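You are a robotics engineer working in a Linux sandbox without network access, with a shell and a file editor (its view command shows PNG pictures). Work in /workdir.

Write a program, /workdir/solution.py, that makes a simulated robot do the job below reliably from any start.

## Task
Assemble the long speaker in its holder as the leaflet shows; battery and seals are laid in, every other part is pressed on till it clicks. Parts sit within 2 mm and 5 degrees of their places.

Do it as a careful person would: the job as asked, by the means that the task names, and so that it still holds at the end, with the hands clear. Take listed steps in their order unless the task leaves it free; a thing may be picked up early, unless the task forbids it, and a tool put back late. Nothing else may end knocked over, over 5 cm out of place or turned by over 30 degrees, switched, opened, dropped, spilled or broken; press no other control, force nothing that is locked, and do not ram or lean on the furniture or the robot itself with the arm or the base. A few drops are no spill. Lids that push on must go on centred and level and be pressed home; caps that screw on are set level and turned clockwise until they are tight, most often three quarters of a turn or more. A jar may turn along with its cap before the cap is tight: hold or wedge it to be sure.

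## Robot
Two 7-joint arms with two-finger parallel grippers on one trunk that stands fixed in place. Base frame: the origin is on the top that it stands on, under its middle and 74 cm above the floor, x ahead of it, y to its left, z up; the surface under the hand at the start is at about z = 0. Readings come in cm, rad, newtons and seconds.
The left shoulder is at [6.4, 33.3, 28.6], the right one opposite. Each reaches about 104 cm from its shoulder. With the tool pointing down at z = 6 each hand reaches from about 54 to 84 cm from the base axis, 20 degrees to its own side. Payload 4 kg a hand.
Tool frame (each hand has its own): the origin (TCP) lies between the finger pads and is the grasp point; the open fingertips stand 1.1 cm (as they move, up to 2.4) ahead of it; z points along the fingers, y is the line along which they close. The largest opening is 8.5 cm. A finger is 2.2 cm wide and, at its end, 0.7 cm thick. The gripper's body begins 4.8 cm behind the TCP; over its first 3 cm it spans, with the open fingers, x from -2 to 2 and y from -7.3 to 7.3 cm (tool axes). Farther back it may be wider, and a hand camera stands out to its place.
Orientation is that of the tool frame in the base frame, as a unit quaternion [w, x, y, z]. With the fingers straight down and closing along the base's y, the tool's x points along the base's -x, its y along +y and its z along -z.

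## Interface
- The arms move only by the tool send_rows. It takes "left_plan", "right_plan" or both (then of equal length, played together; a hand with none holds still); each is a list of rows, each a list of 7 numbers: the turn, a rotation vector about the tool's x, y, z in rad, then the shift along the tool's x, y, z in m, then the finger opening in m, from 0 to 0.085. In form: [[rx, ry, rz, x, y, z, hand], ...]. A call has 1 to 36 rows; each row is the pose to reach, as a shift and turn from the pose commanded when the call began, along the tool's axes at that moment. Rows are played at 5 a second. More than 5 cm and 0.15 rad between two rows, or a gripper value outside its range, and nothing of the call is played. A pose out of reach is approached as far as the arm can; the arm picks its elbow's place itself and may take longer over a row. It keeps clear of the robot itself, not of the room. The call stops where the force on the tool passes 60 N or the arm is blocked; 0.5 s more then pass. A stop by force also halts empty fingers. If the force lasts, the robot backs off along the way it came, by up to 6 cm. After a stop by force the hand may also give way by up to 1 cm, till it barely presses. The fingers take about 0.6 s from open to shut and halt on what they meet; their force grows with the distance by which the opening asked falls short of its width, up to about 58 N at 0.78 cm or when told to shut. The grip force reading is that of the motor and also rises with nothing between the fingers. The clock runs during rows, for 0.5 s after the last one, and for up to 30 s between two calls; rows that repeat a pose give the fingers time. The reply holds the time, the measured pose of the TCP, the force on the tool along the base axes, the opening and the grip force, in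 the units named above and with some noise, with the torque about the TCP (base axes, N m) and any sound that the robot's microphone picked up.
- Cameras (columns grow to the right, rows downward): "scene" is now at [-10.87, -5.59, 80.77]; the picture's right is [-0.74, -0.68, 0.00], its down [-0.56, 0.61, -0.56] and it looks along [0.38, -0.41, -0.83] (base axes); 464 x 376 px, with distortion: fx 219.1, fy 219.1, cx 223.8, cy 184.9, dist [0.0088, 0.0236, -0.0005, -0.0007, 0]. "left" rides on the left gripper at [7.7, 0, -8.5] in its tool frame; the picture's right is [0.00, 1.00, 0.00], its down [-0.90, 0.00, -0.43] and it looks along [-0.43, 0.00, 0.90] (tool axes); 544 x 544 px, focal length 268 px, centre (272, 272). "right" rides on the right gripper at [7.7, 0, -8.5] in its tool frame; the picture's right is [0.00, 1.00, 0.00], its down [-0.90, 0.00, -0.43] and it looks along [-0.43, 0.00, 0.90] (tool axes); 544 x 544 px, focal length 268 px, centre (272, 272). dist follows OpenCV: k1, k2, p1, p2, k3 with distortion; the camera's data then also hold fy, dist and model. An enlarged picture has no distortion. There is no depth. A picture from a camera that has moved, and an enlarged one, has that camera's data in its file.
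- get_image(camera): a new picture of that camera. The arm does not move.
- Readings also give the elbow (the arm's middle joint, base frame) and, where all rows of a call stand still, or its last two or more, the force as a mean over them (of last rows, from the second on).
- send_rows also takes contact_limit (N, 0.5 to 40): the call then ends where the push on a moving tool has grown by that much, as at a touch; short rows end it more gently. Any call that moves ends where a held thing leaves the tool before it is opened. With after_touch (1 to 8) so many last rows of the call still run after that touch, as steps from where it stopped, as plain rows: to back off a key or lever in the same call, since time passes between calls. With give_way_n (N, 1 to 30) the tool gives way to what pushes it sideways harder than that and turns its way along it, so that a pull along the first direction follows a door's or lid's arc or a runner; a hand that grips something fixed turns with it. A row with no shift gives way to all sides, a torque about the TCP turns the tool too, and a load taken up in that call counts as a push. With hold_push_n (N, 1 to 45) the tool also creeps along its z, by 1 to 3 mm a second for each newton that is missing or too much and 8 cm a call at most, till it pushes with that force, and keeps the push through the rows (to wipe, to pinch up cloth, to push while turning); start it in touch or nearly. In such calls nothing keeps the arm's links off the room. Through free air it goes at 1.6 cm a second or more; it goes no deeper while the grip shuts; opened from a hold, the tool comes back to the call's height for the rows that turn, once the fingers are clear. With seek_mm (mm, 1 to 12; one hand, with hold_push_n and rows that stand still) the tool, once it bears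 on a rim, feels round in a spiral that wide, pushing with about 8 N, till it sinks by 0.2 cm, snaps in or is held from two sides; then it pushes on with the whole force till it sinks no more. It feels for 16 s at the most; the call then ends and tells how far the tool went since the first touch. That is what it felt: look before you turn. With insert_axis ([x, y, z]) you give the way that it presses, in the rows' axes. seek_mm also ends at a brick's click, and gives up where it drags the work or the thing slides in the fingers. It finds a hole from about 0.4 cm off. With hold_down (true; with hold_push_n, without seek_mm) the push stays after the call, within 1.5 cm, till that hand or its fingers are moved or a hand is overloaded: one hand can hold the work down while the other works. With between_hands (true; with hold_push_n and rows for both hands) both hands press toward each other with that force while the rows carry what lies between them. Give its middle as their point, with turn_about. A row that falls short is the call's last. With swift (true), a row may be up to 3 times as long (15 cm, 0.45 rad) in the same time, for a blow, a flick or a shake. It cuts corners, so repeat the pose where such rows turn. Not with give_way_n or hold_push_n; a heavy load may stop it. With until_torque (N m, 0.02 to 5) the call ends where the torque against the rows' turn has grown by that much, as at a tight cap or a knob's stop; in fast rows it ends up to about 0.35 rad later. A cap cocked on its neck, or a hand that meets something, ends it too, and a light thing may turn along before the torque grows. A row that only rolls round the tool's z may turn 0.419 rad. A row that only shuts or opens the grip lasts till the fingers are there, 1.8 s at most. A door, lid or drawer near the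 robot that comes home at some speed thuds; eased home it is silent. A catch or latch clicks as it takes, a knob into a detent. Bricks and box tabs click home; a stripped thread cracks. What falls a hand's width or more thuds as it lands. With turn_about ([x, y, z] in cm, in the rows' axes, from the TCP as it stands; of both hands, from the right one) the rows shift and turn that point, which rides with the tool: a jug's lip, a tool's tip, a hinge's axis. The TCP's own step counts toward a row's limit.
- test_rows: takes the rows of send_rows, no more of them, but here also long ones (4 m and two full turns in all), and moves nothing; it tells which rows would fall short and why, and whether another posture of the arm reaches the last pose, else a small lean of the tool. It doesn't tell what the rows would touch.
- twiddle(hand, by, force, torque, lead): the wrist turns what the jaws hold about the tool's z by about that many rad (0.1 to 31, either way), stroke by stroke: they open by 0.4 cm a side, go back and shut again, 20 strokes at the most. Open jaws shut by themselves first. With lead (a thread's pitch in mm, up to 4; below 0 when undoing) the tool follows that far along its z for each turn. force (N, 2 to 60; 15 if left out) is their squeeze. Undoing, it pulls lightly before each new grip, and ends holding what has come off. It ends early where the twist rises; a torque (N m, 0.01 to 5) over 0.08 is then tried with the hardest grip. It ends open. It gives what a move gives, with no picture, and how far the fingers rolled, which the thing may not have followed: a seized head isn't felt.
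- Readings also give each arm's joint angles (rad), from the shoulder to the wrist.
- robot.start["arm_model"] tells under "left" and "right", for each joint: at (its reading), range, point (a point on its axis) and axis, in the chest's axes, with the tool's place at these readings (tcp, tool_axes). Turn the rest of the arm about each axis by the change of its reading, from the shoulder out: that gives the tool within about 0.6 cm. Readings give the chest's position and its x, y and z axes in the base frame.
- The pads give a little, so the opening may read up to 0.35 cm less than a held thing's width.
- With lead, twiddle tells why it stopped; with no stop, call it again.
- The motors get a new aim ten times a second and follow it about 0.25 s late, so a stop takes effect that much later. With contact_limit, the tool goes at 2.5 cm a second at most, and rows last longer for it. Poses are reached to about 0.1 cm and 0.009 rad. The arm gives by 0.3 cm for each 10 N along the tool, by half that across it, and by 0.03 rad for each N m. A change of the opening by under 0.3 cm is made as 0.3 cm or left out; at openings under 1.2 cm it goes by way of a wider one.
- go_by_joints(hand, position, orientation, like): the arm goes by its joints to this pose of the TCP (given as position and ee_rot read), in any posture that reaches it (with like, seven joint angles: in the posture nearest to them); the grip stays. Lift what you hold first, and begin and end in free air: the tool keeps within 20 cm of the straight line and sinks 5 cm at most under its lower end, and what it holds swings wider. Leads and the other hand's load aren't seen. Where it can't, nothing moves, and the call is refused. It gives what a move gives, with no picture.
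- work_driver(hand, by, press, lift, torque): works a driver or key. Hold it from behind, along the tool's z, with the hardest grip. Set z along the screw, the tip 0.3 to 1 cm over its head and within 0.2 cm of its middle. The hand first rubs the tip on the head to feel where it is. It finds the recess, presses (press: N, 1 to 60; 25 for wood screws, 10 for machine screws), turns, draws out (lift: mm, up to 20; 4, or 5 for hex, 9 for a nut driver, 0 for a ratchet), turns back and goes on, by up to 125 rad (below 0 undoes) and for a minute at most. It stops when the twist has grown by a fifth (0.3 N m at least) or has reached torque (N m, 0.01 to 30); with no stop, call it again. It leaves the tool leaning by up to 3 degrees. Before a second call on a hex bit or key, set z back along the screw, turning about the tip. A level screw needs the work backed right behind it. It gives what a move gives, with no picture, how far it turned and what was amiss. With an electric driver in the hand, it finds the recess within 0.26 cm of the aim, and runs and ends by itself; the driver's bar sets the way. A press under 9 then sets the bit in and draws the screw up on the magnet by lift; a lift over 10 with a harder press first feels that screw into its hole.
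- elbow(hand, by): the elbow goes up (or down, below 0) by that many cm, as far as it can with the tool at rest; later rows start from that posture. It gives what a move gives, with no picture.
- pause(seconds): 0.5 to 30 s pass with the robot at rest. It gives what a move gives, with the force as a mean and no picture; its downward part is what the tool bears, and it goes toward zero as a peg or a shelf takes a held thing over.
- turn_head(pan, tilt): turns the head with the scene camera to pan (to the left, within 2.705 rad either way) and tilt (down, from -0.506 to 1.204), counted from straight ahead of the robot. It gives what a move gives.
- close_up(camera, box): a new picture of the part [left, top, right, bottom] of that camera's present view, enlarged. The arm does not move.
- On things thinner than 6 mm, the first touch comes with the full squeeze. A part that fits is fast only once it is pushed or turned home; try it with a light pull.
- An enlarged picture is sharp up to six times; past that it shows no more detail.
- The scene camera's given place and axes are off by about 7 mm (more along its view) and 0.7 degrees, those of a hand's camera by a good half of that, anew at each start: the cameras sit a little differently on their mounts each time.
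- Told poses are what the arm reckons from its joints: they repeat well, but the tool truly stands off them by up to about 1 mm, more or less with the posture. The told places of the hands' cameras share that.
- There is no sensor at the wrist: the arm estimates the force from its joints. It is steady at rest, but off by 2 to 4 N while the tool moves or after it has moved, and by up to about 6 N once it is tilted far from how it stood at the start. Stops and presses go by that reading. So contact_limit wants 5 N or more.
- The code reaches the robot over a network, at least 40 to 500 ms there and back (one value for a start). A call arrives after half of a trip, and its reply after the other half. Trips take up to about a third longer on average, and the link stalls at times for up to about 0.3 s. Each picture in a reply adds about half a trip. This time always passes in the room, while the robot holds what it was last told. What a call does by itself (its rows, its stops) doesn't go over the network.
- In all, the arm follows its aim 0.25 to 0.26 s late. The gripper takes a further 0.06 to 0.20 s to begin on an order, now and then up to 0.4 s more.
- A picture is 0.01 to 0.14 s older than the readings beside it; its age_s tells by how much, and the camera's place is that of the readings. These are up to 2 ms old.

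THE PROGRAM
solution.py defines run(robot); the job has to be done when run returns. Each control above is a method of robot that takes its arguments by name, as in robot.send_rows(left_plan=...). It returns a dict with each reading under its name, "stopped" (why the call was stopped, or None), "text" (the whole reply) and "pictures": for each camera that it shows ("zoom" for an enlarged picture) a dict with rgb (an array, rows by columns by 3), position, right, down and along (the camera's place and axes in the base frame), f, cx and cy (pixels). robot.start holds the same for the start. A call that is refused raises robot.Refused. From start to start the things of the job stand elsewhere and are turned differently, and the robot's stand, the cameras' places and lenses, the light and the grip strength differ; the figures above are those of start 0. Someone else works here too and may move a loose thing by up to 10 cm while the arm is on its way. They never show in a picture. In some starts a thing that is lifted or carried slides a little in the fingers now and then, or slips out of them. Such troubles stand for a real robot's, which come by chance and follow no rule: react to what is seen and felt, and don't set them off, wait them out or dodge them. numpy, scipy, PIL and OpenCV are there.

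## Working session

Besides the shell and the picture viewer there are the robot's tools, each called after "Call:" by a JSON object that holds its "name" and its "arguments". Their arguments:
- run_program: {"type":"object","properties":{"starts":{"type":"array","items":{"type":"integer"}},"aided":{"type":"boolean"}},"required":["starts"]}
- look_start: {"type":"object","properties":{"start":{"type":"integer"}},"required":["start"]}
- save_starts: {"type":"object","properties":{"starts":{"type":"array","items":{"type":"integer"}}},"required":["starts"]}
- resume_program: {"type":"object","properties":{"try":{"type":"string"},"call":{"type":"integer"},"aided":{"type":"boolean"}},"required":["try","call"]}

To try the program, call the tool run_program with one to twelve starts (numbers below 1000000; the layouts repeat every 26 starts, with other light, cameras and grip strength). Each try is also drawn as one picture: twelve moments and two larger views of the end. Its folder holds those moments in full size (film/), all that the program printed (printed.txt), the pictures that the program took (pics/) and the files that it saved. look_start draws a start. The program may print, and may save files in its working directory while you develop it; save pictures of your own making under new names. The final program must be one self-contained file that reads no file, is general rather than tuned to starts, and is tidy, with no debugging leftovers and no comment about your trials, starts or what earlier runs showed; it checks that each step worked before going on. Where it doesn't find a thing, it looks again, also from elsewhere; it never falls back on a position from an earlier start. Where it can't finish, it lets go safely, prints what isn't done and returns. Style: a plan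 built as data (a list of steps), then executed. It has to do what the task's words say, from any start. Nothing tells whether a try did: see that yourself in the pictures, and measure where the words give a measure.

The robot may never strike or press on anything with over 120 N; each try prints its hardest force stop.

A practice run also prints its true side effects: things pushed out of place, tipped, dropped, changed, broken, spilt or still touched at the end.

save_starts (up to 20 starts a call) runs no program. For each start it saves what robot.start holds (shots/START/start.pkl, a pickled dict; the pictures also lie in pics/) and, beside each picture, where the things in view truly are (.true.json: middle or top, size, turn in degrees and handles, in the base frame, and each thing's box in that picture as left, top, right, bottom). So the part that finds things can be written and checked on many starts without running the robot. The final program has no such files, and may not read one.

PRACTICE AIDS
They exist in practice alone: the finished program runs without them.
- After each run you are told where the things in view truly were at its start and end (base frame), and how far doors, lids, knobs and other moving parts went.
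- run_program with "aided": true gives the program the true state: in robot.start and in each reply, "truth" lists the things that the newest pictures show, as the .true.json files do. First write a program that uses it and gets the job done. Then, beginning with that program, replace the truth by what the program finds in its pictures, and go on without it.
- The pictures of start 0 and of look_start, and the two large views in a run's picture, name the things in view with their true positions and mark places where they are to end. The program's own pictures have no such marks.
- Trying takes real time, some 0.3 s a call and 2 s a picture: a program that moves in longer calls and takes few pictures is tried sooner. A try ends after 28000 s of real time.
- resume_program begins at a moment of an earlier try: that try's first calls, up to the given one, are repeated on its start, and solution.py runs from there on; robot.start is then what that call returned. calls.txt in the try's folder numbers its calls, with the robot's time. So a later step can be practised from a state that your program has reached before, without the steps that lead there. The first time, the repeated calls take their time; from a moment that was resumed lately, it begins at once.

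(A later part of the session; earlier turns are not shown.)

```bash
cd /workdir && sed -n 330,660p src/h_job.py
```

```text
    def ways_to_clear(self, part):
        """Ways to take a neighbour away that lies close to the part."""
        scene, ways, balls = self.scene, [], placed(part.frame, balls_of(part.kind.shape))
        for other in scene.loose:
            if other is not part and other.view is None and clearance(balls, [(other.kind.shape, other.frame)]) < 2:
                frames = twins(other.kind, other.frame)
                picking = self.ranked(other.kind, other.kind.grips, lambda hold: scene.pick_strain(hold, other, frames))
                ways += [Way(CLEARING_COST + picking[hold], other, scene.pick_strain(hold, other, frames)[1], hold, spot)
                         for hold in list(picking)[:2] if (spot := scene.spot_for(other, hold)) is not None]
        return ways

    def choose(self, step):
        """The handiest way to get on with a part for the step, if there is one; a part that has fallen comes first."""
        ways, parts = [], self.scene.parts(step.kind)
        for part in [part for part in parts if part.view] or parts:
            ways += tilt_of(part.frame) < UPRIGHT and self.ways_to_seat(step, part) or self.ways_to_right(part)
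            ways += self.ways_to_clear(part)
        return min(ways, key=lambda way: way.cost, default=None)

    # -- handling parts

    def inspect(self, way):
        """Brings the hand over the part and looks at it; tells whether it lies as the hold needs it to."""
        scene, part, kind, self.hold = self.scene, way.part, way.part.kind, way.hold
        opening = min(way.hold.grip.width + 2.5, WIDE_OPEN)
        hand = self.bring(way.hold.side, max(opening, 5.0) if part.view else opening, shifted(way.frame @ way.hold.tool, HOVER * UP))
        if HOLDER.box.outside(carry(inverse(scene.shell), part.middle)) < 2:
            scene.align(hand.look_at(HOLDER, scene.shell, 0))
        if part.on_holder:
            found = Fit(part.frame, 1.0)
        else:
            view = hand.look_at(kind.shape, way.frame, 1.0, scene.things(part))
            found = identify(view, kind, part.middle, (part.view, way.frame)) if part.view else locate(view, kind, way.frame)
        if found.match < (0.33 if part.view and not part.doubtful else 0.4):
            scene.decoys += [part.frame] if part.doubtful else []
            scene.loose.remove(part)
            raise Trouble("it is no longer where it was")
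        part.frame = twin_like(kind, found.frame, way.frame) if part.view else on_table(found.frame)
        part.frame, part.doubtful = min(ways_up(kind, part.frame), key=lambda frame: tilt_of(frame) > np.pi - 0.5), False
        return (angle_between(part.frame, way.frame) < 0.2 and (way.spot is not None or tilt_of(part.frame) < UPRIGHT)
                and scene.pick_strain(way.hold, part, [part.frame], 0.08)[0] < np.inf)

    def take(self, part, hold):
        """Closes the fingers on the part that the hand is over."""
        hand, grip, tool = self.hand, hold.grip, part.frame @ hold.tool
        hand.opening = grip.width + APPROACH
        depth = carry(part.frame, part.kind.shape.skin)[:, 2].max() - bottom(tool, gripper_balls(round(hand.opening, 2)))
        hand.go(shifted(tool, (depth + 0.5) * UP), contact_limit=15)
        if hand.follow([tool, tool], 0.4, contact_limit=10) and hand.pose[2, 3] > tool[2, 3] + 0.2:
            raise Trouble("the fingers meet something")
        hand.set_opening(grip.width - grip.squeeze)
        while not grip.seats and hand.width < hand.opening + 0.12 and hand.opening > max(grip.width - 1.5, 0.2):
            hand.set_opening(hand.opening - 0.4)
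        hand.part, hand.held, self.picked_from = part, inverse(hand.pose) @ part.frame, part.frame
        part.view, part.on_holder = None, False
        hand.feel_part()

    def sight_held(self, leeway):
        """Finds how the part really lies in the hand, and tells whether it has slid; a small one then has to be laid down."""
        hand, part, shape = self.hand, self.hand.part, self.hand.part.kind.shape
        view, pads = hand.look_at(shape, part.frame, 0.6), hand.pose @ pose((0, 0, tip_ahead(hand.width) - 0.3))
        steady = fit([view], shape, part.frame, leeway, pads)
        moved = find([view], shape, part.frame, (0.25, leeway[1] + 0.025, 0.25, 0.01, 0.08, 0.02), pads)
        slid = moved.match > steady.match + 0.1 and view.apart(shape, steady.frame, moved.frame) > 0.12
        part.frame = moved.frame if slid else steady.frame
        hand.held = inverse(hand.pose) @ part.frame
        if (moved.match < 0.58 or shape.radius < 3 or self.hold.grip.slide) if slid else steady.match < 0.28:
            raise Trouble("it has slid in the fingers")
        if slid:
            self.hold = replace(self.hold, tool=inverse(hand.held))
        return slid

    def lay_down(self, spot):
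        """Puts the held part on the table; how it lies is not known unless it was set down upright."""
        hand, part = self.hand, self.hand.part
        goal = spot @ inverse(hand.held)
        self.travel(hand, shifted(goal, 2.5 * UP))
        if not hand.follow([shifted(goal, 0.9 * UP)], 0.6, contact_limit=10):
            hand.follow([shifted(goal, -0.5 * UP)], 0.15, contact_limit=6)
        part.lost = tilt_of(spot) > 3 * UPRIGHT or abs(hand.pose[2, 3] - goal[2, 3]) > 0.3
        hand.part, part.frame = None, on_table(part.frame)
        hand.set_opening(hand.width + 1.0)
        hand.rise(HOVER)

    def drag(self, part):
        """Sets the fingertips on top of the part and draws it a little towards the middle of the shell."""
        scene, skin = self.scene, carry(part.frame, part.kind.shape.skin)
        top, things = skin[skin[:, 2] > skin[:, 2].max() - 0.15].mean(0), scene.things(part)
        inward = unit((scene.shell[:3, 3] - top) * (1, 1, 0))
        for aside in (0, 0.5, 1.0):
            frames = [flat_pose(*top + aside * inward, yaw_of(scene.shell) + k * np.pi / 4) for k in range(8)]
            for hold in self.ranked(part.kind, tips(0, 0, 0, ALONG), lambda hold: best_twin(hold, frames, 0, things, 0.05)):
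                tool = best_twin(hold, frames, 0, things, 0.05)[1] @ hold.tool
                hand = self.bring(hold.side, 0.0, shifted(tool, HOVER * UP))
                hand.go(shifted(tool, 1.2 * UP), stride=1, contact_limit=10)
                hand.follow([shifted(tool, -0.6 * UP)], 0.15, contact_limit=6)
                hand.follow([shifted(hand.aim, hand.offset + 2 * inward)] * 2, 0.2, contact_limit=15)
                return hand.follow([shifted(hand.pose, HOVER * UP)], 0.5)

    def fetch(self, step):
        """Takes a part for the step, upright and in a hold that can seat it."""
        for _ in range(10):
            if not self.scene.parts(step.kind):
                raise Trouble("it is not to be found")
            way = self.choose(step)
            if way is None:
                self.drag(self.scene.parts(step.kind)[-1])
                raise Trouble("no hand can take it from where it lies")
            if self.inspect(way):
                hand = self.hand
                self.take(way.part, way.hold)
                if way.spot is None:
                    self.sight_held((0.1, 0.025 + abs(hand.width - way.hold.grip.width), 0.025, 0.005, 0.005, 0.02))
                    hand.rise(1.5)
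                    return way.part
                hand.rise(1.5)
                self.lay_down(way.spot)
                if way.part.lost:
                    self.scene.loose.remove(way.part)
                    self.search_round(way.spot[:3, 3], way.part.kind)
        raise Trouble("no hold suits it")

    def peeking(self, tool):
        """The tool pose moved aside so far that a long part in the hand leaves the shell's rim in view."""
        hand, scene, shape = self.hand, self.scene, self.hand.part.kind.shape
        rim, balls = carry(scene.shell, SHELL.blocks[0].outline(0.5)[0] + 4.8 * UP), gripper_balls(round(hand.width, 1))
        places = [shifted(tool, scene.shell[:3, 0] * way) for way in (-3.5, 3.5) if shape.radius > 6]
        places = [there for there in places
                  if reaches(hand.side, there) and room_for(hand.side, there, balls, scene.things(hand.part)) > 0.5]
        return max([tool, *places], key=lambda there: in_sight(there, rim, [(shape, there @ hand.held)]).sum())

    def aim_at_seat(self, step):
        """Brings the held part over its seat; gives the tool pose that seats the part."""
        hand, scene, part = self.hand, self.scene, self.hand.part
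        height = max(assembly(scene.done).high[2] - step.seat[2], 0) + 1.0
        for _ in range(3):
            cost, seat = scene.seat_strain(self.hold, step, part, hand.joints[6])
            if cost == np.inf:
                break
            seat = inverse(scene.shell) @ seat
            self.travel(hand, self.peeking(shifted(scene.shell @ seat, height * UP) @ inverse(hand.held)))
            if not self.sight_held((0.05, 0.03, 0.03, 0.01, 0.03, 0.02)):
                self.sight_shell(step, [(part.kind.shape, part.frame)])
                return self.shell @ seat @ inverse(hand.held)
        raise Trouble("it cannot be seated as it is held")

    def hemmed_in(self):
        """Whether the held part has no room to move across the shell."""
        hand, across, ends = self.hand, self.scene.shell[:3, 1], []
        start = shifted(hand.pose, 0.06 * UP)
        for side in (*BOTH, 0):
            hand.play([shifted(start, 0.18 * side * across)] * 3, loaded=True)
            ends.append((hand.pose[:3, 3] + GIVE * hand.force) @ across)
        return ends[0] - ends[1] < 0.18

    def lower(self, step, goal):
        """Lowers the held part to its seat, feeling for the way in where it catches."""
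        hand, axes = self.hand, self.scene.shell[:3, :2]
        search, hop = Search(step.free_along), np.zeros(3)
        hand.go(at_height(goal, hand.pose[2, 3]), stride=1)
        hand.follow([shifted(goal, 2.2 * UP)], 0.8, contact_limit=8)
        rest = hand.force
        while True:
            hand.follow([shifted(goal, hop - 0.25 * UP)], 0.15, contact_limit=6)
            caught = hand.pose[2, 3] - goal[2, 3]
            if caught < step.entry or caught < step.entry + 0.18 and self.hemmed_in():
                return
            while hand.pose[2, 3] - goal[2, 3] > max(caught - 0.15, step.entry - 0.08):
                missed = (hand.pose[:3, 3] - goal[:3, 3]) * (1, 1, 0)
                hand.aim = shifted(hand.aim, 0.6 * (missed - hop - GIVE * (hand.force - rest) * (1, 1, 0)))
                hop = axes @ search.next_after(missed @ axes)
                over, aside = (shifted(goal, place + (caught + 0.15) * UP) for place in (missed, hop))
                hand.play([over, over, aside, aside, *[shifted(aside, -0.45 * UP)] * 2], loaded=True)

    def let_go(self):
        """Frees the fingers; where the shell leaves them no room to open, they slide off the part's end."""
        hand, grip = self.hand, self.hold.grip
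        hand.part = None
        for slide in (grip.slide, 0.8, 0.8):
            hand.set_opening(grip.width + grip.slack + 0.1 * (grip.slide > 0))
            if grip.slide:
                hand.follow([shifted(hand.pose, self.scene.shell[:3, 0] * slide)] * 2, 0.25)
                hand.set_opening(grip.width - 0.6)
            if hand.width < hand.opening + 0.3:
                break
        hand.follow([shifted(hand.pose, 4 * UP)], 0.5)

    def put_in(self, step):
        """Takes a part to the step's seat and leaves it there."""
        part = self.fetch(step)
        goal = self.aim_at_seat(step)
        self.lower(step, goal)
        if step.clicks and not self.hold.grip.drop:
            self.hand.press(13, self.hand.pose[2, 3] - goal[2, 3] + 0.15)
        self.let_go()
        self.pressed_in_vain = False
        return part

    def wipe(self, step, tool):
        """Sweeps the shut fingertips round just over the collar, so that a ring that has caught on it drops."""
        hand, opening = self.hand, self.hand.opening
        path = wiping_path(pose((*carry(self.shell, step.seat)[:2], tool[2, 3] + 0.24), tool[:3, :3]), step.collar + 0.17)
        hand.opening = 0.0
        hand.go(shifted(path[0], UP), stride=0.8)
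        hand.follow([*path, path[0], shifted(path[0], UP)], 0.3)
        hand.opening = opening

    def hover_to_press(self, step, part):
        """Brings a hand over the step's seat; gives the tool pose in which its fingertips are on the seated part."""
        scene = self.scene
        seats, things = twins(step.kind, scene.shell @ pose(step.seat)), scene.things(part)
        choices = self.ranked(step.kind, step.kind.presses, lambda hold: best_twin(hold, seats, hold.grip.width, things, 0.02))
        if not choices:
            raise Trouble("no hand can press it")
        hold = next(iter(choices))
        tool = self.shell @ inverse(scene.shell) @ best_twin(hold, seats, hold.grip.width, things, 0.02)[1] @ hold.tool
        self.bring(hold.side, hold.grip.width, shifted(tool, HOVER * UP))
        return tool

    def press_home(self, step, part):
        """Presses the part with the fingertips: firmly where it has to click, else lightly."""
        tool, hand = self.hover_to_press(step, part), self.hand
        if step.collar:
            self.wipe(step, tool)
        hand.go(shifted(tool, 1.2 * UP), stride=1, contact_limit=10)
        hand.follow([shifted(tool, -0.3 * UP)], 0.15, contact_limit=6)
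        hand.press(52 if step.clicks else 12, 0.8)
        hand.follow([shifted(hand.pose, UP)], 0.5)
        hand.rise(HOVER - 1)

    def sits(self, step, part):
        """Makes sure by sight that a part that is only laid in lies in its seat."""
        frame, aside, above = self.sight_seat(step)
        if frame is None:
            part.lost = True
            raise Trouble("it is not at its seat")
        part.frame = frame
        return aside < 0.2 and above < 0.22

    def clicks(self):
        return sum(hand.clicks for hand in self.hands.values())

    def install(self, step, part, clicks):
        """Puts a part in, unless one already lies at the seat, and presses till it is home."""
        part = part or self.put_in(step)
        for _ in range(3):
            if not step.clicks or self.clicks() == clicks:
                self.press_home(step, part)
            if self.clicks() > clicks if step.clicks else self.sits(step, part):
                self.scene.loose.remove(part)
                self.scene.done += (step,)
                return
        self.pressed_in_vain = True
        raise Trouble("it does not click" if step.clicks else "it lies askew")

    def free_hand(self):
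        """Backs the hand off, and lays down what it holds: at a free spot, or else where it came from."""
        hand = self.hand
        if not hand.part:
            hand.set_opening(max(hand.opening, hand.width + 0.3))
        hand.follow([shifted(hand.pose, np.clip(15 - hand.pose[2, 3], 0, HOVER) * UP)], 0.5, contact_limit=20)
        if hand.part:
            hold = replace(self.hold, tool=inverse(hand.held))
            spot = self.scene.spot_for(hand.part, hold, landing(hand.part.kind, hand.part.frame, hold)[0])
            self.lay_down(self.picked_from if spot is None else spot)

    def left_in_seat(self, step):
        """The part that lies at the step's seat and only has to be pressed, if there is one."""
        self.shell = self.scene.shell
        for part in self.scene.parts(step.kind):
            if not self.pressed_in_vain and gap(pose(part.middle), self.shell @ pose(step.seat)) < 0.8:
                self.hover_to_press(step, part)
                frame, aside, above = self.sight_seat(step)
                if aside < 0.3 and above < step.entry + 0.3:
                    part.frame, part.lost = frame, False
                    return part
        return None

    def recover(self, step, clicks):
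        """Empties the hand and looks again round the place of the trouble; gives a part that has got into its seat."""
        scene, place = self.scene, self.hand.pose[:3, 3]
        self.failed_holds.append(self.hold)
        if step.clicks and self.clicks() > clicks:
            self.hand.part = None
            self.free_hand()
            return min(scene.parts(step.kind), key=lambda part: gap(part.frame, scene.shell @ pose(step.seat)))
        self.free_hand()
        if part := self.left_in_seat(step):
            return part
        for part in scene.parts(step.kind):
            part.lost |= part.view is not None or part.kind.domed or scene.over_shell(part.middle)
        scene.loose = [part for part in scene.loose if not part.lost]
        if not (scene.missing(step.kind) and self.before and self.search_holder(step.kind)):
            self.search_round(place, step.kind)
        return self.left_in_seat(step)

    def perform(self, step):
        self.failed_holds, self.pressed_in_vain, clicks = [], False, self.clicks()
        for attempt in range(ATTEMPTS):
            try:
                if not attempt:
                    self.note_holder()
                return self.install(step, self.recover(step, clicks) if attempt else None, clicks)
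            except Exception as trouble:
                print(f"{step.name}: {trouble}")
        raise Trouble(f"the {step.name} could not be put in")


def run(robot):
    job = Job(robot)
    try:
        job.find_workplace()
        job.survey(KINDS)
        for step in PLAN:
            job.perform(step)
    except Exception as trouble:
        print(f"Stopped: {trouble}")
    try:
        job.free_hand()
        job.park(job.hand)
    except Exception as trouble:
        print(f"While drawing back: {trouble}")
    undone = [step.name for step in PLAN[len(job.scene.done):]]
    print(f"Not done: {', '.join(undone)}." if undone else "The speaker is assembled.")
```

```bash
cd /workdir && cat dev/dbg.py dev/drop.py dev/r.py dev/lab2.py dev/sub.py dev/lg.sh; ls runs | tail -30
```

```text
import pickle, time, os, sys, traceback
from PIL import Image
np.set_printoptions(precision=3,suppress=True,linewidth=200)
class Enough(BaseException): pass
LIMIT=[5]; COUNT=[0]; LOG=[None]; NCALL=[0]; LAST=[{}]; T0=time.time(); JOB=[None]
def log(*a):
    if LOG[0] is None: LOG[0]=open('log.txt','a',buffering=1)
    print(f'[{NCALL[0]}]',*a,file=LOG[0])
def kname(k): return k.name.replace(' ','_')
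def shape_name(s):
    for k in KINDS:
        if k.shape is s: return kname(k)
    return {id(LEAFLET):'leaflet',id(SHELL_IN_HOLDER):'holder'}.get(id(s),'fingers' if isinstance(s,FingerEdges) else 'shell')
def keep(name,view,**kw):
    pickle.dump(dict(png=cv2.imencode('.png',view.rgb)[1],camera=view.camera,f=view.focal,c=view.centre+.5,tool=view.known[0][1] if view.known else None,
        width=-1 if not view.known else round(2*(view.known[0][0].blocks[0].y-.35),1),**kw),open(name+'.pkl','wb'))
def state(job):
    s=job.scene
    return dict(loose=[(kname(p.kind),p.frame) for p in s.loose if not p.lost],done=[x.name for x in s.done],shell=s.shell,bench=s.bench,leaf=[f for sh,f in s.furniture if sh is LEAFLET],
      hands={k:(h.mount_error,h.offset,h.opening) for k,h in job.hands.items()},working=job.hand.side if job.hand else None)
_find=find
def find(views,shape,frame,leeway,pivot=None,grain=.06):
    found=_find(views,shape,frame,leeway,pivot,grain); tag=sys._getframe(1).f_code.co_name
    if tag=='<listcomp>': tag=sys._getframe(2).f_code.co_name
    if tag in('locate','refined','realigned'): return found
    COUNT[0]+=1; name=f"{COUNT[0]:03d}_{tag}_{shape_name(shape)}"; view=views[0]
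    log('FIND',name,'match %.2f'%found.match,step_of(inverse(frame)@found.frame),'at',found.frame[:3,3].round(2),round(np.degrees(yaw_of(found.frame))))
    draw(view,shape,found.frame,name)
    keep(name,view,before=frame,frame=found.frame,leeway=leeway,pivot=pivot,state=state(JOB[0]),match=found.match)
    return found
_locate=locate
def locate(view,kind,frame):
    found=_locate(view,kind,frame); tag=sys._getframe(1).f_code.co_name
    if tag=='inspect' or tag=='take_stock' and found.match<.5:
        COUNT[0]+=1; name=f"{COUNT[0]:03d}_{tag}_{kname(kind)}"
        log('LOCATE',name,'match %.2f'%found.match,step_of(inverse(frame)@found.frame),'at',found.frame[:3,3].round(2),round(np.degrees(yaw_of(found.frame))))
        draw(view,kind.shape,found.frame,name); keep(name,view,before=frame,frame=found.frame,state=state(JOB[0]),match=found.match)
    return found
_identify=identify
def identify(view,kind,place,earlier=None):
    t=time.time(); found=_identify(view,kind,place,earlier); COUNT[0]+=1; name=f"{COUNT[0]:03d}_identify_{kname(kind)}"
    log('IDENT',name,'match %.2f'%found.match,'at',carry(found.frame,kind.shape.middle).round(2),'up',found.frame[2,:3].round(2),'tilt',round(np.degrees(tilt_of(found.frame))),'%.0fs'%(time.time()-t))
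    tr=[(t['centre'],t.get('yaw'),t.get('tilt')) for t in LAST[0].get('truth') or [] if TRUE[kind.name] in t['name']]
    if tr: log('      truth',tr)
    draw(view,kind.shape,found.frame,name); keep(name,view,place=place,frame=found.frame,state=state(JOB[0]),match=found.match,truth=tr,mask=None if view.mask is None else cv2.imencode('.png',np.uint8(255*view.mask))[1],diff=sys._getframe(2).f_code.co_name=='search_holder')
    return found
TRUE={'battery':'battery pack','clip':'clip','board':'board','module':'module','baffle':'baffle','seal':'seal','driver':'driver','bass disc':'disc','button':'button','knob':'knob','grille':'grille'}
_changes=changes
def changes(before,view):
    r=_changes(before,view); COUNT[0]+=1; name=f'{COUNT[0]:03d}_changes'; keep(name+'_ref',before); keep(name+'_now',view,state=state(JOB[0]))
    im=(255*(view.rgb/255.)**.7*(.6+.4*r[...,None])).astype(np.uint8); Image.fromarray(im).save(name+'.jpg',quality=85); log('CHANGES',name,int(r.sum())); return r
_recognise=recognise
def recognise(view,kind,place):
    found=_recognise(view,kind,place); COUNT[0]+=1; name=f"{COUNT[0]:03d}_recognise_{kname(kind)}"
    log('RECOG',name,'match %.2f'%found.match,'at',found.frame[:3,3].round(2),round(np.degrees(yaw_of(found.frame))))
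    draw(view,kind.shape,found.frame,name); keep(name,view,place=place,frame=found.frame,state=state(JOB[0]),match=found.match)
    return found
def draw(view,shape,frame,name):
    im=(255*(view.rgb/255.)**.7).astype(np.uint8)
    for u in view.edges(shape,frame)[1]: cv2.circle(im,(int(u[0]*16),int(u[1]*16)),10,(255,0,255),-1,cv2.LINE_AA,4)
    Image.fromarray(im).save(name+'.jpg',quality=85)
_fit=fit
def fit(views,shape,frame,leeway,pivot=None,*a,**k):
    found=_fit(views,shape,frame,leeway,pivot,*a,**k); tag=sys._getframe(1).f_code.co_name
    if tag in('sight_held','<lambda>'): log('FIT ',tag,'match %.2f'%found.match,step_of(inverse(frame)@found.frame))
    return found
_sightings=sightings
def sightings(view,shape,turns,spots):
    r=_sightings(view,shape,turns,spots); r and r[0].match>.25 and log('  seen' if len(spots)>5 else '    zoom',shape_name(shape),' '.join('%.2f@%.1f,%.1f,%.1f'%(f.match,*f.frame[:3,3]) for f in r[:4])); return r
_round=Hand.look_round
def look_round(self):
    v=_round(self); COUNT[0]+=1; name=f'{COUNT[0]:03d}_round'; keep(name,v,state=state(JOB[0])); Image.fromarray(v.rgb).save(name+'.jpg',quality=85); log('ROUND',name,self.side,self.pose[:3,3].round()); return v
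Hand.look_round=look_round
_read=Hand.read
def read(self,reply):
    _read(self,reply); f=sys._getframe(1); names=[]
    while f and len(names)<5:
        if f.f_code.co_name not in('play','g','<listcomp>'): names.append(f.f_code.co_name)
        f=f.f_back
    who=[n for n in names if n not in('follow','go','set_opening','rise','wrapped')]
    log('  ',self.side[0],names[0],who[0] if who else '',self.pose[:3,3].round(2),'F',self.force.round(0),'w',self.width,'g',reply[self.side+'_grip_force'],'t',reply['clock'],'j3 %.2f'%self.joints[2],reply.get('heard') or '',(self.stopped or '').replace('the force on the tool changed by as much as was asked','TOUCH').split('; the commanded')[0][:110])
Hand.read=read
def wrap(name,show):
    f=getattr(Job,name)
    def wrapped(self,*a,**k):
        log(name.upper(),show(self,*a,**k))
        try: return f(self,*a,**k)
        except Trouble as e:
            if name in('install','recover'): log('TROUBLE',e)
            if name=='install' and ('to be found' in str(e) or 'no hand can' in str(e) or 'no longer' in str(e)):
                LAST[0]['n']=LAST[0].get('n',0)+1
                if LAST[0]['n']>LIMIT[0]: raise Enough('lost')
            raise
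        except Exception:
            if name in('install','recover'): log('BUG',traceback.format_exc()[-1500:]); print('BUG',traceback.format_exc()[-300:])
            raise
    setattr(Job,name,wrapped)
def save(job,step):
    if len(job.scene.done)>=UNTIL: raise Enough('enough')
    LAST[0]['n']=0; pickle.dump(state(job),open(f'state_{NCALL[0]}.pkl','wb')); return step.name+f' real {time.time()-T0:.0f}'
wrap('perform',save); wrap('install',lambda j,s,p,c:s.name+(' IN SEAT' if p else '')); wrap('recover',lambda j,s,c:'')
def show_way(j,w):
    h=w.hold; g=h.grip; t=w.frame@h.tool
    return f'{kname(w.part.kind)} {w.part.middle.round(1)} tilt {np.degrees(tilt_of(w.frame)):.0f} {h.side} lean {np.degrees(h.lean):.0f} w {g.width:.1f} low {g.low:.2f} gcost {g.cost:.1f} cost {w.cost:.1f} close {t[:3,1].round(2)}'+('' if w.spot is None else f' -> spot {w.spot[:3,3].round(1)} tilt {np.degrees(tilt_of(w.spot)):.0f}')
wrap('inspect',show_way); wrap('drag',lambda j,p:'')
wrap('lay_down',lambda j,s:f'{s[:3,3].round(1)} tilt {np.degrees(np.arccos(min(1,s[2,2]))):.0f}'); wrap('lower',lambda j,s,g:g[:3,3].round(2))
_choose=Job.choose
def choose(j,s):
    t=time.time()
    try: return _choose(j,s)
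    finally: log('choose took %.1f'%(time.time()-t))
Job.choose=choose
DROPS={}; CURRENT=[None]
_travel=Job.travel
def travel(j,hand,goal):
    todo=DROPS.get((CURRENT[0] or PLAN[len(j.scene.done)]).name) if hand.part and sys._getframe(1).f_code.co_name=='aim_at_seat' else None
    if not todo: return _travel(j,hand,goal)
    where,height,tip=todo.pop(0)
    if where=='here': hand.rise(height)
    else:
        _travel(j,hand,goal); hand.go(shifted(hand.pose,j.scene.shell[:3,:3]@np.array([*where,height])),stride=1)
    if tip: hand.go(hand.pose@pose(axes=turn('y',tip)))
    log('DROP',where,height,hand.part.frame[:3,3].round(1)); w=hand.opening; part=hand.part; hand.part=None
    hand.set_opening(hand.width+1.5); hand.part=part; hand.set_opening(w); raise Trouble('test drop')
Job.travel=travel
_seat=Job.sight_seat
def sight_seat(j,s): r=_seat(j,s); log('SEAT aside %.2f above %.2f'%r[1:]); return r
Job.sight_seat=sight_seat
_init=Job.__init__
def init(self,robot): _init(self,robot); JOB[0]=self
Job.__init__=init
class Counted:
    def __init__(s,r): s.r=r; s.start=r.start; s.Refused=r.Refused
    def __getattr__(s,k):
        f=getattr(s.r,k)
        def g(**kw):
            NCALL[0]+=1
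            try: r=f(**kw)
            except s.Refused as e: log('REFUSED',k,str(e)[:200],np.round(kw.get('position',0),1),np.round(kw.get('like',0),2)); raise
            if k=='close_up': LAST[0]['truth']=r.get('truth')
            if k=='close_up' and r.get('heard'): log('   heard',r['heard'])
            return r
        return g
BYNAME={**{k.name:k for k in KINDS},**{kname(k):k for k in KINDS}}
def load_state(job,d):
    s=job.scene; s.loose=[Part(BYNAME[k],f) for k,f in d["loose"] if k in BYNAME]; s.done=tuple(PLAN[:d['done']] if isinstance(d['done'],int) else [x for x in PLAN if x.name in d['done']]); s.shell=d['shell']; s.bench=d['bench']
    s.furniture+=[(SURROUNDINGS,s.bench)]+[(LEAFLET,f) for f in d['leaf']]; job.hand=job.hands[d['working']]
    for k,v in d['hands'].items(): h=job.hands[k]; h.mount_error,h.offset,h.opening=v
    job.spots=s.table_spots(); job.unseen=np.ones(len(job.spots))
RESUME=None; FALLEN=None; UNTIL=99; SETUP=None
_run=run
def run(robot):
    if callable(SETUP): SETUP(robot)
    if RESUME:
        d=pickle.load(open(RESUME,'rb')); d=d.get('state',d)
        NCALL[0]=FALLEN or int(RESUME.split('_')[-1][:-4]); Job.find_workplace=lambda job: load_state(job,d)
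        _p=Job.perform; Job.perform=lambda job,step: None if step in job.scene.done else _p(job,step)
        if FALLEN:
            _put=Job.put_in
            def put_in(job,step):
                Job.put_in=_put; h=job.hand; h.opening=h.width
                p=min(job.scene.parts(step.kind),key=lambda p:gap(p.frame,h.pose)); p.lost=True; p.frame=h.pose; raise Trouble('resumed after a fall')
            Job.put_in=put_in
    try: _run(Counted(robot))
    except Enough as e: print(e)
    except Exception: print(traceback.format_exc()[-900:])
    print('real',round(time.time()-T0),'calls',NCALL[0])

# practice only: random drops over the holder and the shell
SETS=[(PLAN[:5],[],5),(PLAN[5:],['battery','battery clip','module'],13)]
SKIP=[]
def SETUP(robot):
    global UNTIL
    for n in range(99):
        try: os.mkdir(f'/workdir/dev/tick/{n}'); break
        except FileExistsError: pass
    rng=np.random.default_rng(int(time.time()*1000)%10**9+n); steps,skip,until=SETS[n%len(SETS)]; LIMIT[0]=2
    if len(steps)>5: steps=[steps[k] for k in sorted(rng.choice(len(steps),5,replace=False))]
    for s in steps:
        a=rng.uniform(0,2*np.pi); r=0 if rng.random()<.25 else rng.uniform(.3,3.5)
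        DROPS[s.name]=[((round(r*np.cos(a)*1.3,1),round(r*np.sin(a)*.8,1)),0.05,0)]
    SKIP.extend(skip); LAST[0]['until']=steps[-1]; log('SET',n,DROPS); print('SET',n,{k:tuple(map(float,v[0][0])) for k,v in DROPS.items()})
_perform=Job.perform
def perform(job,step):
    CURRENT[0]=step
    if step.name in SKIP:
        job.scene.loose=job.scene.loose; return
    _perform(job,step)
    if step is LAST[0]['until']: raise Enough('all drops recovered')
Job.perform=perform
Scene.missing=lambda self,kind: sum(s.kind is kind and s not in self.done for s in PLAN)>len(self.parts(kind))
RESUME='/workdir/runs/037_start32/030_sight_shell_shell.pkl'; FALLEN=66; UNTIL=2
import sys,pickle,glob,json,os,time
sys.path.insert(0,'/workdir/dev')
for _f in sorted(glob.glob('/workdir/src/*.py')): exec(compile(open(_f).read(),_f,'exec'))
from PIL import Image
from mont import mont
np.set_printoptions(precision=3,suppress=True,linewidth=200)
def kname(k): return k.name.replace(' ','_')
BYNAME={**{k.name:k for k in KINDS},**{kname(k):k for k in KINDS}}
def load(f): return pickle.load(open(f,'rb'))
def overlay(v,objs,name,gamma=.7,scale=1):
    im=(255*(v.rgb/255.)**gamma).astype(np.uint8); im=cv2.resize(im,None,fx=scale,fy=scale,interpolation=cv2.INTER_CUBIC)
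    for sh,T in objs:
        for u in (v.edges(sh,T)[1]+.5)*scale-.5: cv2.circle(im,(int(u[0]*16),int(u[1]*16)),12,(255,0,255),-1,cv2.LINE_AA,4)
    Image.fromarray(im).save(name); return name
def kept(f):
    d=load(f); rgb=d['rgb'] if 'rgb' in d else cv2.imdecode(d['png'],1)
    v=View(dict(rgb=rgb,f=d['f'],cx=d['c'][0],cy=d['c'][1]),d['camera'],[(gripper_shape(round(d.get('width',8.5),1)),d['tool'])] if d.get('tool') is not None else []); v.d=d; return v
def scene_of(d):
    s=Scene(); s.loose=[Part(BYNAME[k],f) for k,f in d["loose"] if k in BYNAME]; s.done=tuple(PLAN[:d['done']] if isinstance(d['done'],int) else [x for x in PLAN if x.name in d['done']]); s.shell=d['shell']; s.bench=d['bench']
    if s.bench is not None: s.furniture+=[(SURROUNDINGS,s.bench)]+[(LEAFLET,f) for f in d['leaf']]
    return s
def ray(v,u): return v.camera[:3,:3]@np.r_[(np.array(u)-v.centre)/v.focal,1]
def ground(v,u,z=0): r=ray(v,u); return v.eye+r*(z-v.eye[2])/r[2]
def tri(*vu):
    A=0;b=0
    for v,u in vu: r=unit(ray(v,u)); M=np.eye(3)-np.outer(r,r); A=A+M; b=b+M@v.eye
    return np.linalg.solve(A,b)
def sub(f,a,b):
    f='/workdir/'+f; s=open(f).read(); assert s.count(a)==1,(f,s.count(a),a); open(f,'w').write(s.replace(a,b))
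def between(f,a,b,new):
    """replace from a (incl.) up to b (excl.)"""
    f='/workdir/'+f; s=open(f).read(); assert s.count(a)==1,(f,s.count(a),a); i=s.index(a); j=s.index(b,i+1) if b else len(s); open(f,'w').write(s[:i]+new+s[j:])
#!/bin/bash
# lg.sh run [from] [to]: the log without plain moves
grep -v "^\[[0-9]*\]    [lr] \(swing_to\|follow swing\|follow glide\|follow wipe\|lift_elbow\).*j3 [-0-9.]*  $" /workdir/runs/$1*/log.txt | awk -v a=${2:-0} -v b=${3:-99999} -F'[][]' '$2>=a && $2<=b' | sed 's/stopped in row [0-9]* ([a-z]* hand): //; s/  */ /g' | cut -c1-${W:-160}
051_start63
051_start64
051_start67
051_start75
052_start52
052_start53
052_start54
052_start55
052_start56
052_start57
052_start59
052_start62
052_start65
052_start66
052_start68
052_start69
053_start1000
053_start1001
054_start1002
054_start1003
054_start1004
054_start1005
054_start1006
054_start1007
054_start1008
054_start1009
054_start1010
054_start1011
054_start1012
054_start1013
```

```bash
cd /workdir; cat dev/ev.py; python dev/ev.py runs/054_start1009 runs/054_start1010; ls runs/054_start1009 | tail -40
```

```text
# compact event list of runs
import re,sys
for run in sys.argv[1:]:
    print('==',run.split('/')[-1]); L=open(run+'/log.txt').read().split('\n'); out=[]; diff=0
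    for i,l in enumerate(L):
        n=l.split(']')[0][1:]
        if ' DROP ' in l: out.append('\n %s DROP'%n)
        elif 'PERFORM' in l: out.append('\n%s: '%l.split('PERFORM')[1].split('real')[0].strip())
        elif 'CHANGES' in l: diff=2; out.append('D'+l.split()[2][:3])
        elif 'ROUND' in l: diff=0; out.append('R')
        elif 'IDENT' in l:
            m=re.search(r'IDENT (\d+)\S+ match ([\d.]+) at \[(.*?)\].*tilt (\d+)',l); p=[float(x) for x in m[3].split()]
            tr=eval(L[i+1].split('truth')[1]) if 'truth' in L[i+1] else []
            e=min([(sum((a-b)**2 for a,b in zip(p,t[0]))**.5,t[2]) for t in tr],default=(9,0))
            if diff or e[0]<1.5 or float(m[2])>.4: out.append('%s%s(m%s e%.1f t%s/%s)'%('d' if diff else 'i',m[1],m[2][1:],e[0],m[4],e[1]))
            diff=max(diff-1,0)
        elif 'TROUBLE' in l: out.append('!'+{'it is not between the fingers':'lost'}.get(l.split('TROUBLE ')[1],l.split('TROUBLE ')[1][:22]))
        elif 'LAY_DOWN' in l: out.append('lay')
        elif 'DRAG' in l: out.append('DRAG')
        elif 'IN SEAT' in l: out.append('inseat')
        elif 'BUG' in l: out.append('BUG')
    s=' '.join(out); print('\n'.join(x for x in s.replace('\n ',' ').split('\n') if '!' in x))
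== 054_start1009
first seal:   117 DROP !lost inseat 
first driver:  !there is no way for th R 
second driver:   267 DROP !lost inseat 
bass disc:   302 DROP !lost D067 d069(m.00 e3.3 t175/20) d071(m.73 e0.2 t20/20) lay 
button:   372 DROP !lost inseat 
grille:   439 DROP !lost !the shell is not to be !the shell is not to be !the shell is not to be !the shell is not to be !the shell is not to be !the shell is not to be !the shell is not to be !the shell is not to be !the shell is not to be
== 054_start1010
first seal:  lay  169 DROP !lost D040 d042(m.74 e0.2 t7/6) d044(m.78 e0.1 t6/6) lay R i050(m.85 e0.2 t0/0) i052(m.83 e0.1 t0/0) 
second driver:   364 DROP !lost D076 d078(m.71 e0.3 t0/0) d080(m.71 e0.3 t0/0) inseat 
button:   461 DROP !lost D092 d094(m.69 e0.2 t27/0) d096(m.00 e0.1 t0/0) lay 
knob:   519 DROP !lost inseat 
grille:  lay  574 DROP !lost !the shell is not to be !the shell is not to be !the shell is not to be !the shell is not to be !the shell is not to be !the shell is not to be !the shell is not to be !the shell is not to be !the shell is not to be
087_align_shell.pkl
088_inspect_grille.jpg
088_inspect_grille.pkl
089_sight_held_grille.jpg
089_sight_held_grille.pkl
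090_sight_shell_shell.jpg
090_sight_shell_shell.pkl
091_sight_shell_shell.jpg
091_sight_shell_shell.pkl
092_sight_shell_shell.jpg
092_sight_shell_shell.pkl
093_sight_shell_shell.jpg
093_sight_shell_shell.pkl
094_sight_shell_shell.jpg
094_sight_shell_shell.pkl
095_sight_shell_shell.jpg
095_sight_shell_shell.pkl
096_sight_shell_shell.jpg
096_sight_shell_shell.pkl
097_sight_shell_shell.jpg
097_sight_shell_shell.pkl
098_sight_shell_shell.jpg
098_sight_shell_shell.pkl
calls.txt
film
film.png
log.txt
pics
printed.txt
solution.py
state_100.pkl
state_140.pkl
state_189.pkl
state_245.pkl
state_286.pkl
state_34.pkl
state_355.pkl
state_390.pkl
state_422.pkl
state_69.pkl
```

```bash
cd /workdir && cat dev/mont.py; W=200 dev/lg.sh 054_start1009 436 452 | tail -30; python dev/mont.py 2 600 0 runs/054_start1009/090_sight_shell_shell.jpg $(ls runs/054_start1010/*sight_shell_shell.jpg | tail -1)
```

```text
import sys
from PIL import Image
def mont(files,cols,out='/tmp/m.png',size=None,rot=0):
    ims=[Image.open(f).convert('RGB').rotate(rot) for f in files]
    if size: ims=[i.resize((size,int(size*i.size[1]/i.size[0])),Image.LANCZOS) for i in ims]
    w=max(i.size[0] for i in ims);h=max(i.size[1] for i in ims)
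    W=Image.new('RGB',(w*cols,h*((len(ims)+cols-1)//cols)))
    for k,i in enumerate(ims): W.paste(i,(w*(k%cols),h*(k//cols)))
    W.save(out)
if __name__=='__main__':
    mont(sys.argv[4:],int(sys.argv[1]),size=int(sys.argv[2]) or None,rot=int(sys.argv[3]))
[439] l follow travel [18.9 11.95 10.48] F [-2. 0. 3.] w 5.62 g 27.2 t 1151.8 j3 -0.44 
[439] DROP (np.float64(0.0), np.float64(0.0)) 0.05 [18.9 12. 8. ]
[440] l set_opening travel [18.89 11.96 10.46] F [-2. 0. 3.] w 7.22 g 0.1 t 1153.2 j3 -0.43 
[441] l set_opening travel [18.89 11.96 10.46] F [-2. 0. 3.] w 5.19 g 0.0 t 1154.7 j3 -0.43 
[441] TROUBLE it is not between the fingers
[441] RECOVER 
[442] l set_opening free_hand [18.89 11.96 10.46] F [-2. 0. 3.] w 5.5 g 0.1 t 1156.0 j3 -0.43 
[443] l follow free_hand [18.87 11.96 15. ] F [-1. 1. 2.] w 5.5 g 0.1 t 1158.9 j3 -0.50 
[447] l set_opening sight_seat [18.85 11.97 13.57] F [-2. 2. 2.] w 8.5 g 0.1 t 1166.0 j3 -0.06 
[448] FIND 090_sight_shell_shell match 0.35 [-0.007 -0.021 -0.03 -0. -0. 0.006] at [18.84 10.09 -0.03] -90
[448] TROUBLE the shell is not to be seen
[448] RECOVER 
[449] l set_opening free_hand [18.89 11.95 13.57] F [-2. 2. 2.] w 8.5 g 0.0 t 1169.5 j3 -0.06 
[450] l follow free_hand [18.88 11.98 14.99] F [1. 1. 2.] w 8.5 g 0.1 t 1171.0 j3 -0.06 
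[452] l set_opening sight_seat [18.93 12. 13.5 ] F [-1. 2. 2.] w 8.46 g 0.0 t 1175.2 j3 -0.06 
```

View /tmp/m.png

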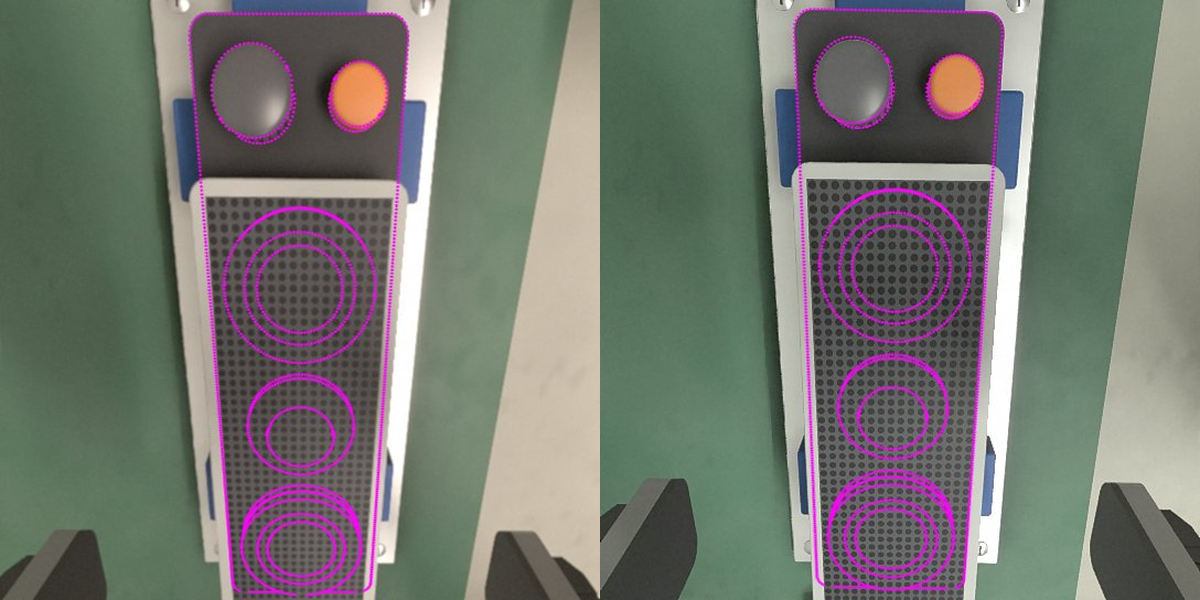

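```bash
cd /workdir && python dev/ev.py runs/054_start1002 runs/054_start1011 runs/054_start1005 runs/054_start1008 runs/054_start1006 runs/054_start1013 runs/054_start1012 | cut -c1-700
```

```text
== 054_start1002
battery:   52 DROP !lost D026 d028(m.74 e0.1 t0/0) d030(m.74 e0.1 t0/0) lay 
battery clip:   124 DROP !lost D042 d044(m.00 e0.0 t178/90) d046(m.00 e0.0 t177/90) R i050(m.46 e0.1 t90/90) i052(m.47 e0.1 t90/90) i054(m.54 e9.9 t5/90) i056(m.45 e7.2 t61/90) !it is no longer where  D063 d065(m.53 e0.0 t90/90) d067(m.00 e0.4 t90/90) R i071(m.46 e0.1 t90/90) i073(m.41 e9.9 t95/90) i075(m.48 e0.1 t90/90) i082(m.59 e0.1 t90/90) lay R i086(m.57 e0.1 t94/90) i088(m.70 e0.1 t89/90) lay R i092(m.65 e0.2 t0/0) i094(m.74 e0.1 t0/0) 
board:  lay  297 DROP !lost D105 d107(m.00 e3.7 t97/0) d109(m.79 e0.1 t0/0) 
module:   355 DROP !lost D118 d120(m.00 e14.9 t93/180) d122(m.00 e14.5 t127/180) R i130(m.73 e0.2 t180/180) lay i133(m.71 e0.1 t180/180) lay R i137(m.65 e0.2 t90/90) i139(m.68 e0.1 t90/90) lay R i143(m.75 e0.1 t0/0) i145(m.66 e0.1 t0/0) 
baffle:   485 DROP !lost D153 d155(m.68 e0.1 t11/10) d157(m.59 e0.5 t0/10) DRAG !no hand can take it fr D159 d161(m.68 e0.1 t11/10) d163(m.62 e0.1 t11/10) DRAG !no hand can take it fr D165 d167(m.69 e0.1 t11/10) d169(m.52 e0.2 t12/10) DRAG !no hand can take it fr
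== 054_start1011
battery:   63 DROP !lost D030 d032(m.85 e0.2 t44/43) d034(m.85 e0.2 t44/43) lay !it lies askew D047 d049(m.77 e0.1 t0/0) d051(m.77 e0.1 t0/0) DRAG !no hand can take it fr D053 d055(m.78 e0.1 t0/0) d057(m.78 e0.1 t0/0) DRAG !no hand can take it fr D059 d061(m.79 e0.1 t0/0) d063(m.79 e0.1 t0/0) DRAG !no hand can take it fr
== 054_start1005
battery:  lay !lost D029 R i033(m.74 e0.1 t0/0) i035(m.75 e0.1 t0/0)  102 DROP !lost D038 d040(m.76 e0.2 t0/0) d042(m.76 e0.2 t0/0) inseat 
battery clip:   145 DROP !lost D052 d054(m.60 e0.2 t115/112) d056(m.61 e0.2 t115/112) !lost D059 d061(m.62 e0.2 t115/112) d063(m.62 e0.2 t115/112) DRAG !no hand can take it fr D065 d067(m.62 e0.2 t116/114) d069(m.63 e0.2 t116/114) !lost D072 d074(m.62 e0.2 t116/114) d076(m.62 e0.2 t116/114) !lost D079 d081(m.64 e0.2 t117/114) d083(m.64 e0.2 t117/114) !lost D086 d088(m.64 e0.2 t117/114) d090(m.64 e0.2 t117/114) !lost D093 d095(m.63 e0.2 t117/114) d097(m.63 e0.2 t116/114) !lost D100 d102(m.62 e0.2 t116/114) d104(m.62 e0.2 t116/114) !lost D107 d109(m.63 e0.2 t116/114) d111(m.63 e0.2 t116/114) !lost
== 054_start1008
battery:   61 DROP !lost D030 d032(m.77 e0.3 t36/142) d034(m.77 e0.3 t37/142) lay 
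battery clip:   154 DROP !lost D047 d049(m.00 e0.1 t90/90) d051(m.00 e1.8 t90/90) R i055(m.52 e1.7 t66/90) !it is no longer where  D068 d070(m.00 e0.1 t90/90) d072(m.00 e1.6 t90/90) R i076(m.81 e1.2 t86/90) i078(m.65 e0.3 t90/90) R R R i118(m.43 e25.0 t0/90) !it is no longer where  D124 d126(m.00 e1.6 t90/90) d128(m.00 e0.1 t90/90) R i136(m.00 e0.3 t90/90) R R R R i184(m.45 e41.6 t136/90) !it is no longer where 
== 054_start1006
battery:  !it is no longer where  D027 R i031(m.82 e0.3 t0/0) i033(m.74 e0.1 t0/0)  80 DROP !lost D036 d038(m.78 e0.2 t36/142) d040(m.78 e0.2 t36/142) lay 
battery clip:   160 DROP !lost D052 d054(m.78 e0.2 t180/180) d056(m.78 e0.2 t180/180) lay R i061(m.72 e0.3 t90/90) i063(m.66 e0.1 t90/90) lay R i067(m.78 e0.1 t0/0) i069(m.75 e0.2 t0/0) 
board:   269 DROP !lost D077 R i081(m.78 e0.2 t101/101) i083(m.68 e0.1 t101/101) lay R i087(m.76 e0.4 t0/0) i089(m.72 e0.0 t0/0) 
module:   356 DROP !lost D097 d099(m.64 e0.3 t171/180) d101(m.63 e0.2 t170/180) DRAG !no hand can take it fr D103 d105(m.59 e0.7 t180/180) d107(m.59 e0.7 t180/180) !the right hand did not D110 d112(m.55 e0.8 t156/180) d114(m.59 e0.7 t180/180) DRAG !no hand can take it fr D116 d118(m.65 e0.4 t168/180) d120(m.66 e0.5 t168/180) DRAG !no hand can take it fr
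== 054_start1013
battery:   58 DROP !lost D032 d034(m.68 e0.2 t18/16) d036(m.67 e0.2 t17/16) DRAG !no hand can take it fr D042 d044(m.78 e0.2 t19/17) d046(m.46 e0.5 t74/17) lay R i051(m.77 e0.1 t0/0) i053(m.71 e0.2 t0/0) 
battery clip:  lay  197 DROP !lost D068 d070(m.72 e0.3 t39/38) d072(m.69 e0.4 t25/38) lay 
board:   276 DROP !lost inseat 
module:   314 DROP !lost D087 d089(m.63 e0.3 t92/90) d091(m.32 e1.2 t180/90) DRAG !no hand can take it fr D093 d095(m.63 e0.2 t92/90) d097(m.67 e0.2 t90/90) DRAG !no hand can take it fr D099 d101(m.62 e0.3 t90/106) d103(m.45 e0.2 t155/106) !the fingers meet somet D106 d108(m.60 e0.3 t90/106) d110(m.00 e2.7 t140/106) R i114(m.73 e0.3 t105/106) i117(m.49 e0.1 t105/106) !the fingers meet somet D119 d121(m.61 e0.3 t90/106) d123(m.61 e0.3 t90/106) !lost D126 d128(m.77 e0.2 t35/36) d130(m.77 e0.2 t35/36) DRAG !no hand can take it fr
== 054_start1012
first seal:   130 DROP !lost D041 d043(m.78 e0.2 t5/5) d045(m.80 e0.1 t5/5) lay !lost D050 d052(m.00 e13.7 t64/0) d054(m.00 e9.0 t80/0) R i058(m.80 e0.2 t0/0) i060(m.81 e0.1 t0/0) 
second seal:   229 DROP !lost D070 d072(m.65 e0.1 t0/4) d074(m.66 e0.1 t0/4) 
first driver:   288 DROP !lost D085 d087(m.00 e14.4 t49/78) d089(m.22 e15.1 t153/78) R R R R R i143(m.52 e22.3 t180/0) lay !it is no longer where  D154 d156(m.00 e13.9 t20/59) d158(m.21 e14.7 t153/59) R i162(m.48 e3.8 t58/59) R R i186(m.54 e16.9 t90/0) !it is no longer where  D198 d200(m.00 e14.1 t57/59) d202(m.00 e14.1 t96/59) R R R R R R 
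second driver:  !it is not to be found D281 d283(m.00 e11.7 t80/0) d285(m.00 e11.7 t80/0) R i293(m.43 e1.3 t60/59) i301(m.00 e0.7 t60/59) !it is no longer where  D303 d305(m.00 e11.8 t80/0) d307(m.00 e11.7 t80/0) R i311(m.42 e2.9 t61/59) !it is no longer where 
```

```bash
cd /workdir && python dev/mont.py 3 480 0 runs/054_start1002/161_identify*.jpg runs/054_start1011/049_identify*.jpg runs/054_start1005/068_identify*.jpg runs/054_start1005/067_identify*.jpg runs/054_start1008/049_identify*.jpg runs/054_start1006/099_identify*.jpg runs/054_start1013/095_identify*.jpg runs/054_start1012/162_identify*.jpg 2>&1 || python dev/mont.py 4 400 0 runs/054_start1002/161_identify*.jpg runs/054_start1011/049_identify*.jpg runs/054_start1005/067_identify*.jpg runs/054_start1008/049_identify*.jpg runs/054_start1006/099_identify*.jpg runs/054_start1013/095_identify*.jpg runs/054_start1013/128_identify*.jpg runs/054_start1012/162_identify*.jpg
```

```text
Traceback (most recent call last):
  File "/workdir/dev/mont.py", line 11, in <module>
    mont(sys.argv[4:],int(sys.argv[1]),size=int(sys.argv[2]) or None,rot=int(sys.argv[3]))
    ~~~~^^^^^^^^^^^^^^^^^^^^^^^^^^^^^^^^^^^^^^^^^^^^^^^^^^^^^^^^^^^^^^^^^^^^^^^^^^^^^^^^^^
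  File "/workdir/dev/mont.py", line 4, in mont
    ims=[Image.open(f).convert('RGB').rotate(rot) for f in files]
         ~~~~~~~~~~^^^
FileNotFoundError: [Errno 2] No such file or directory: 'runs/054_start1005/068_identify*.jpg'
```

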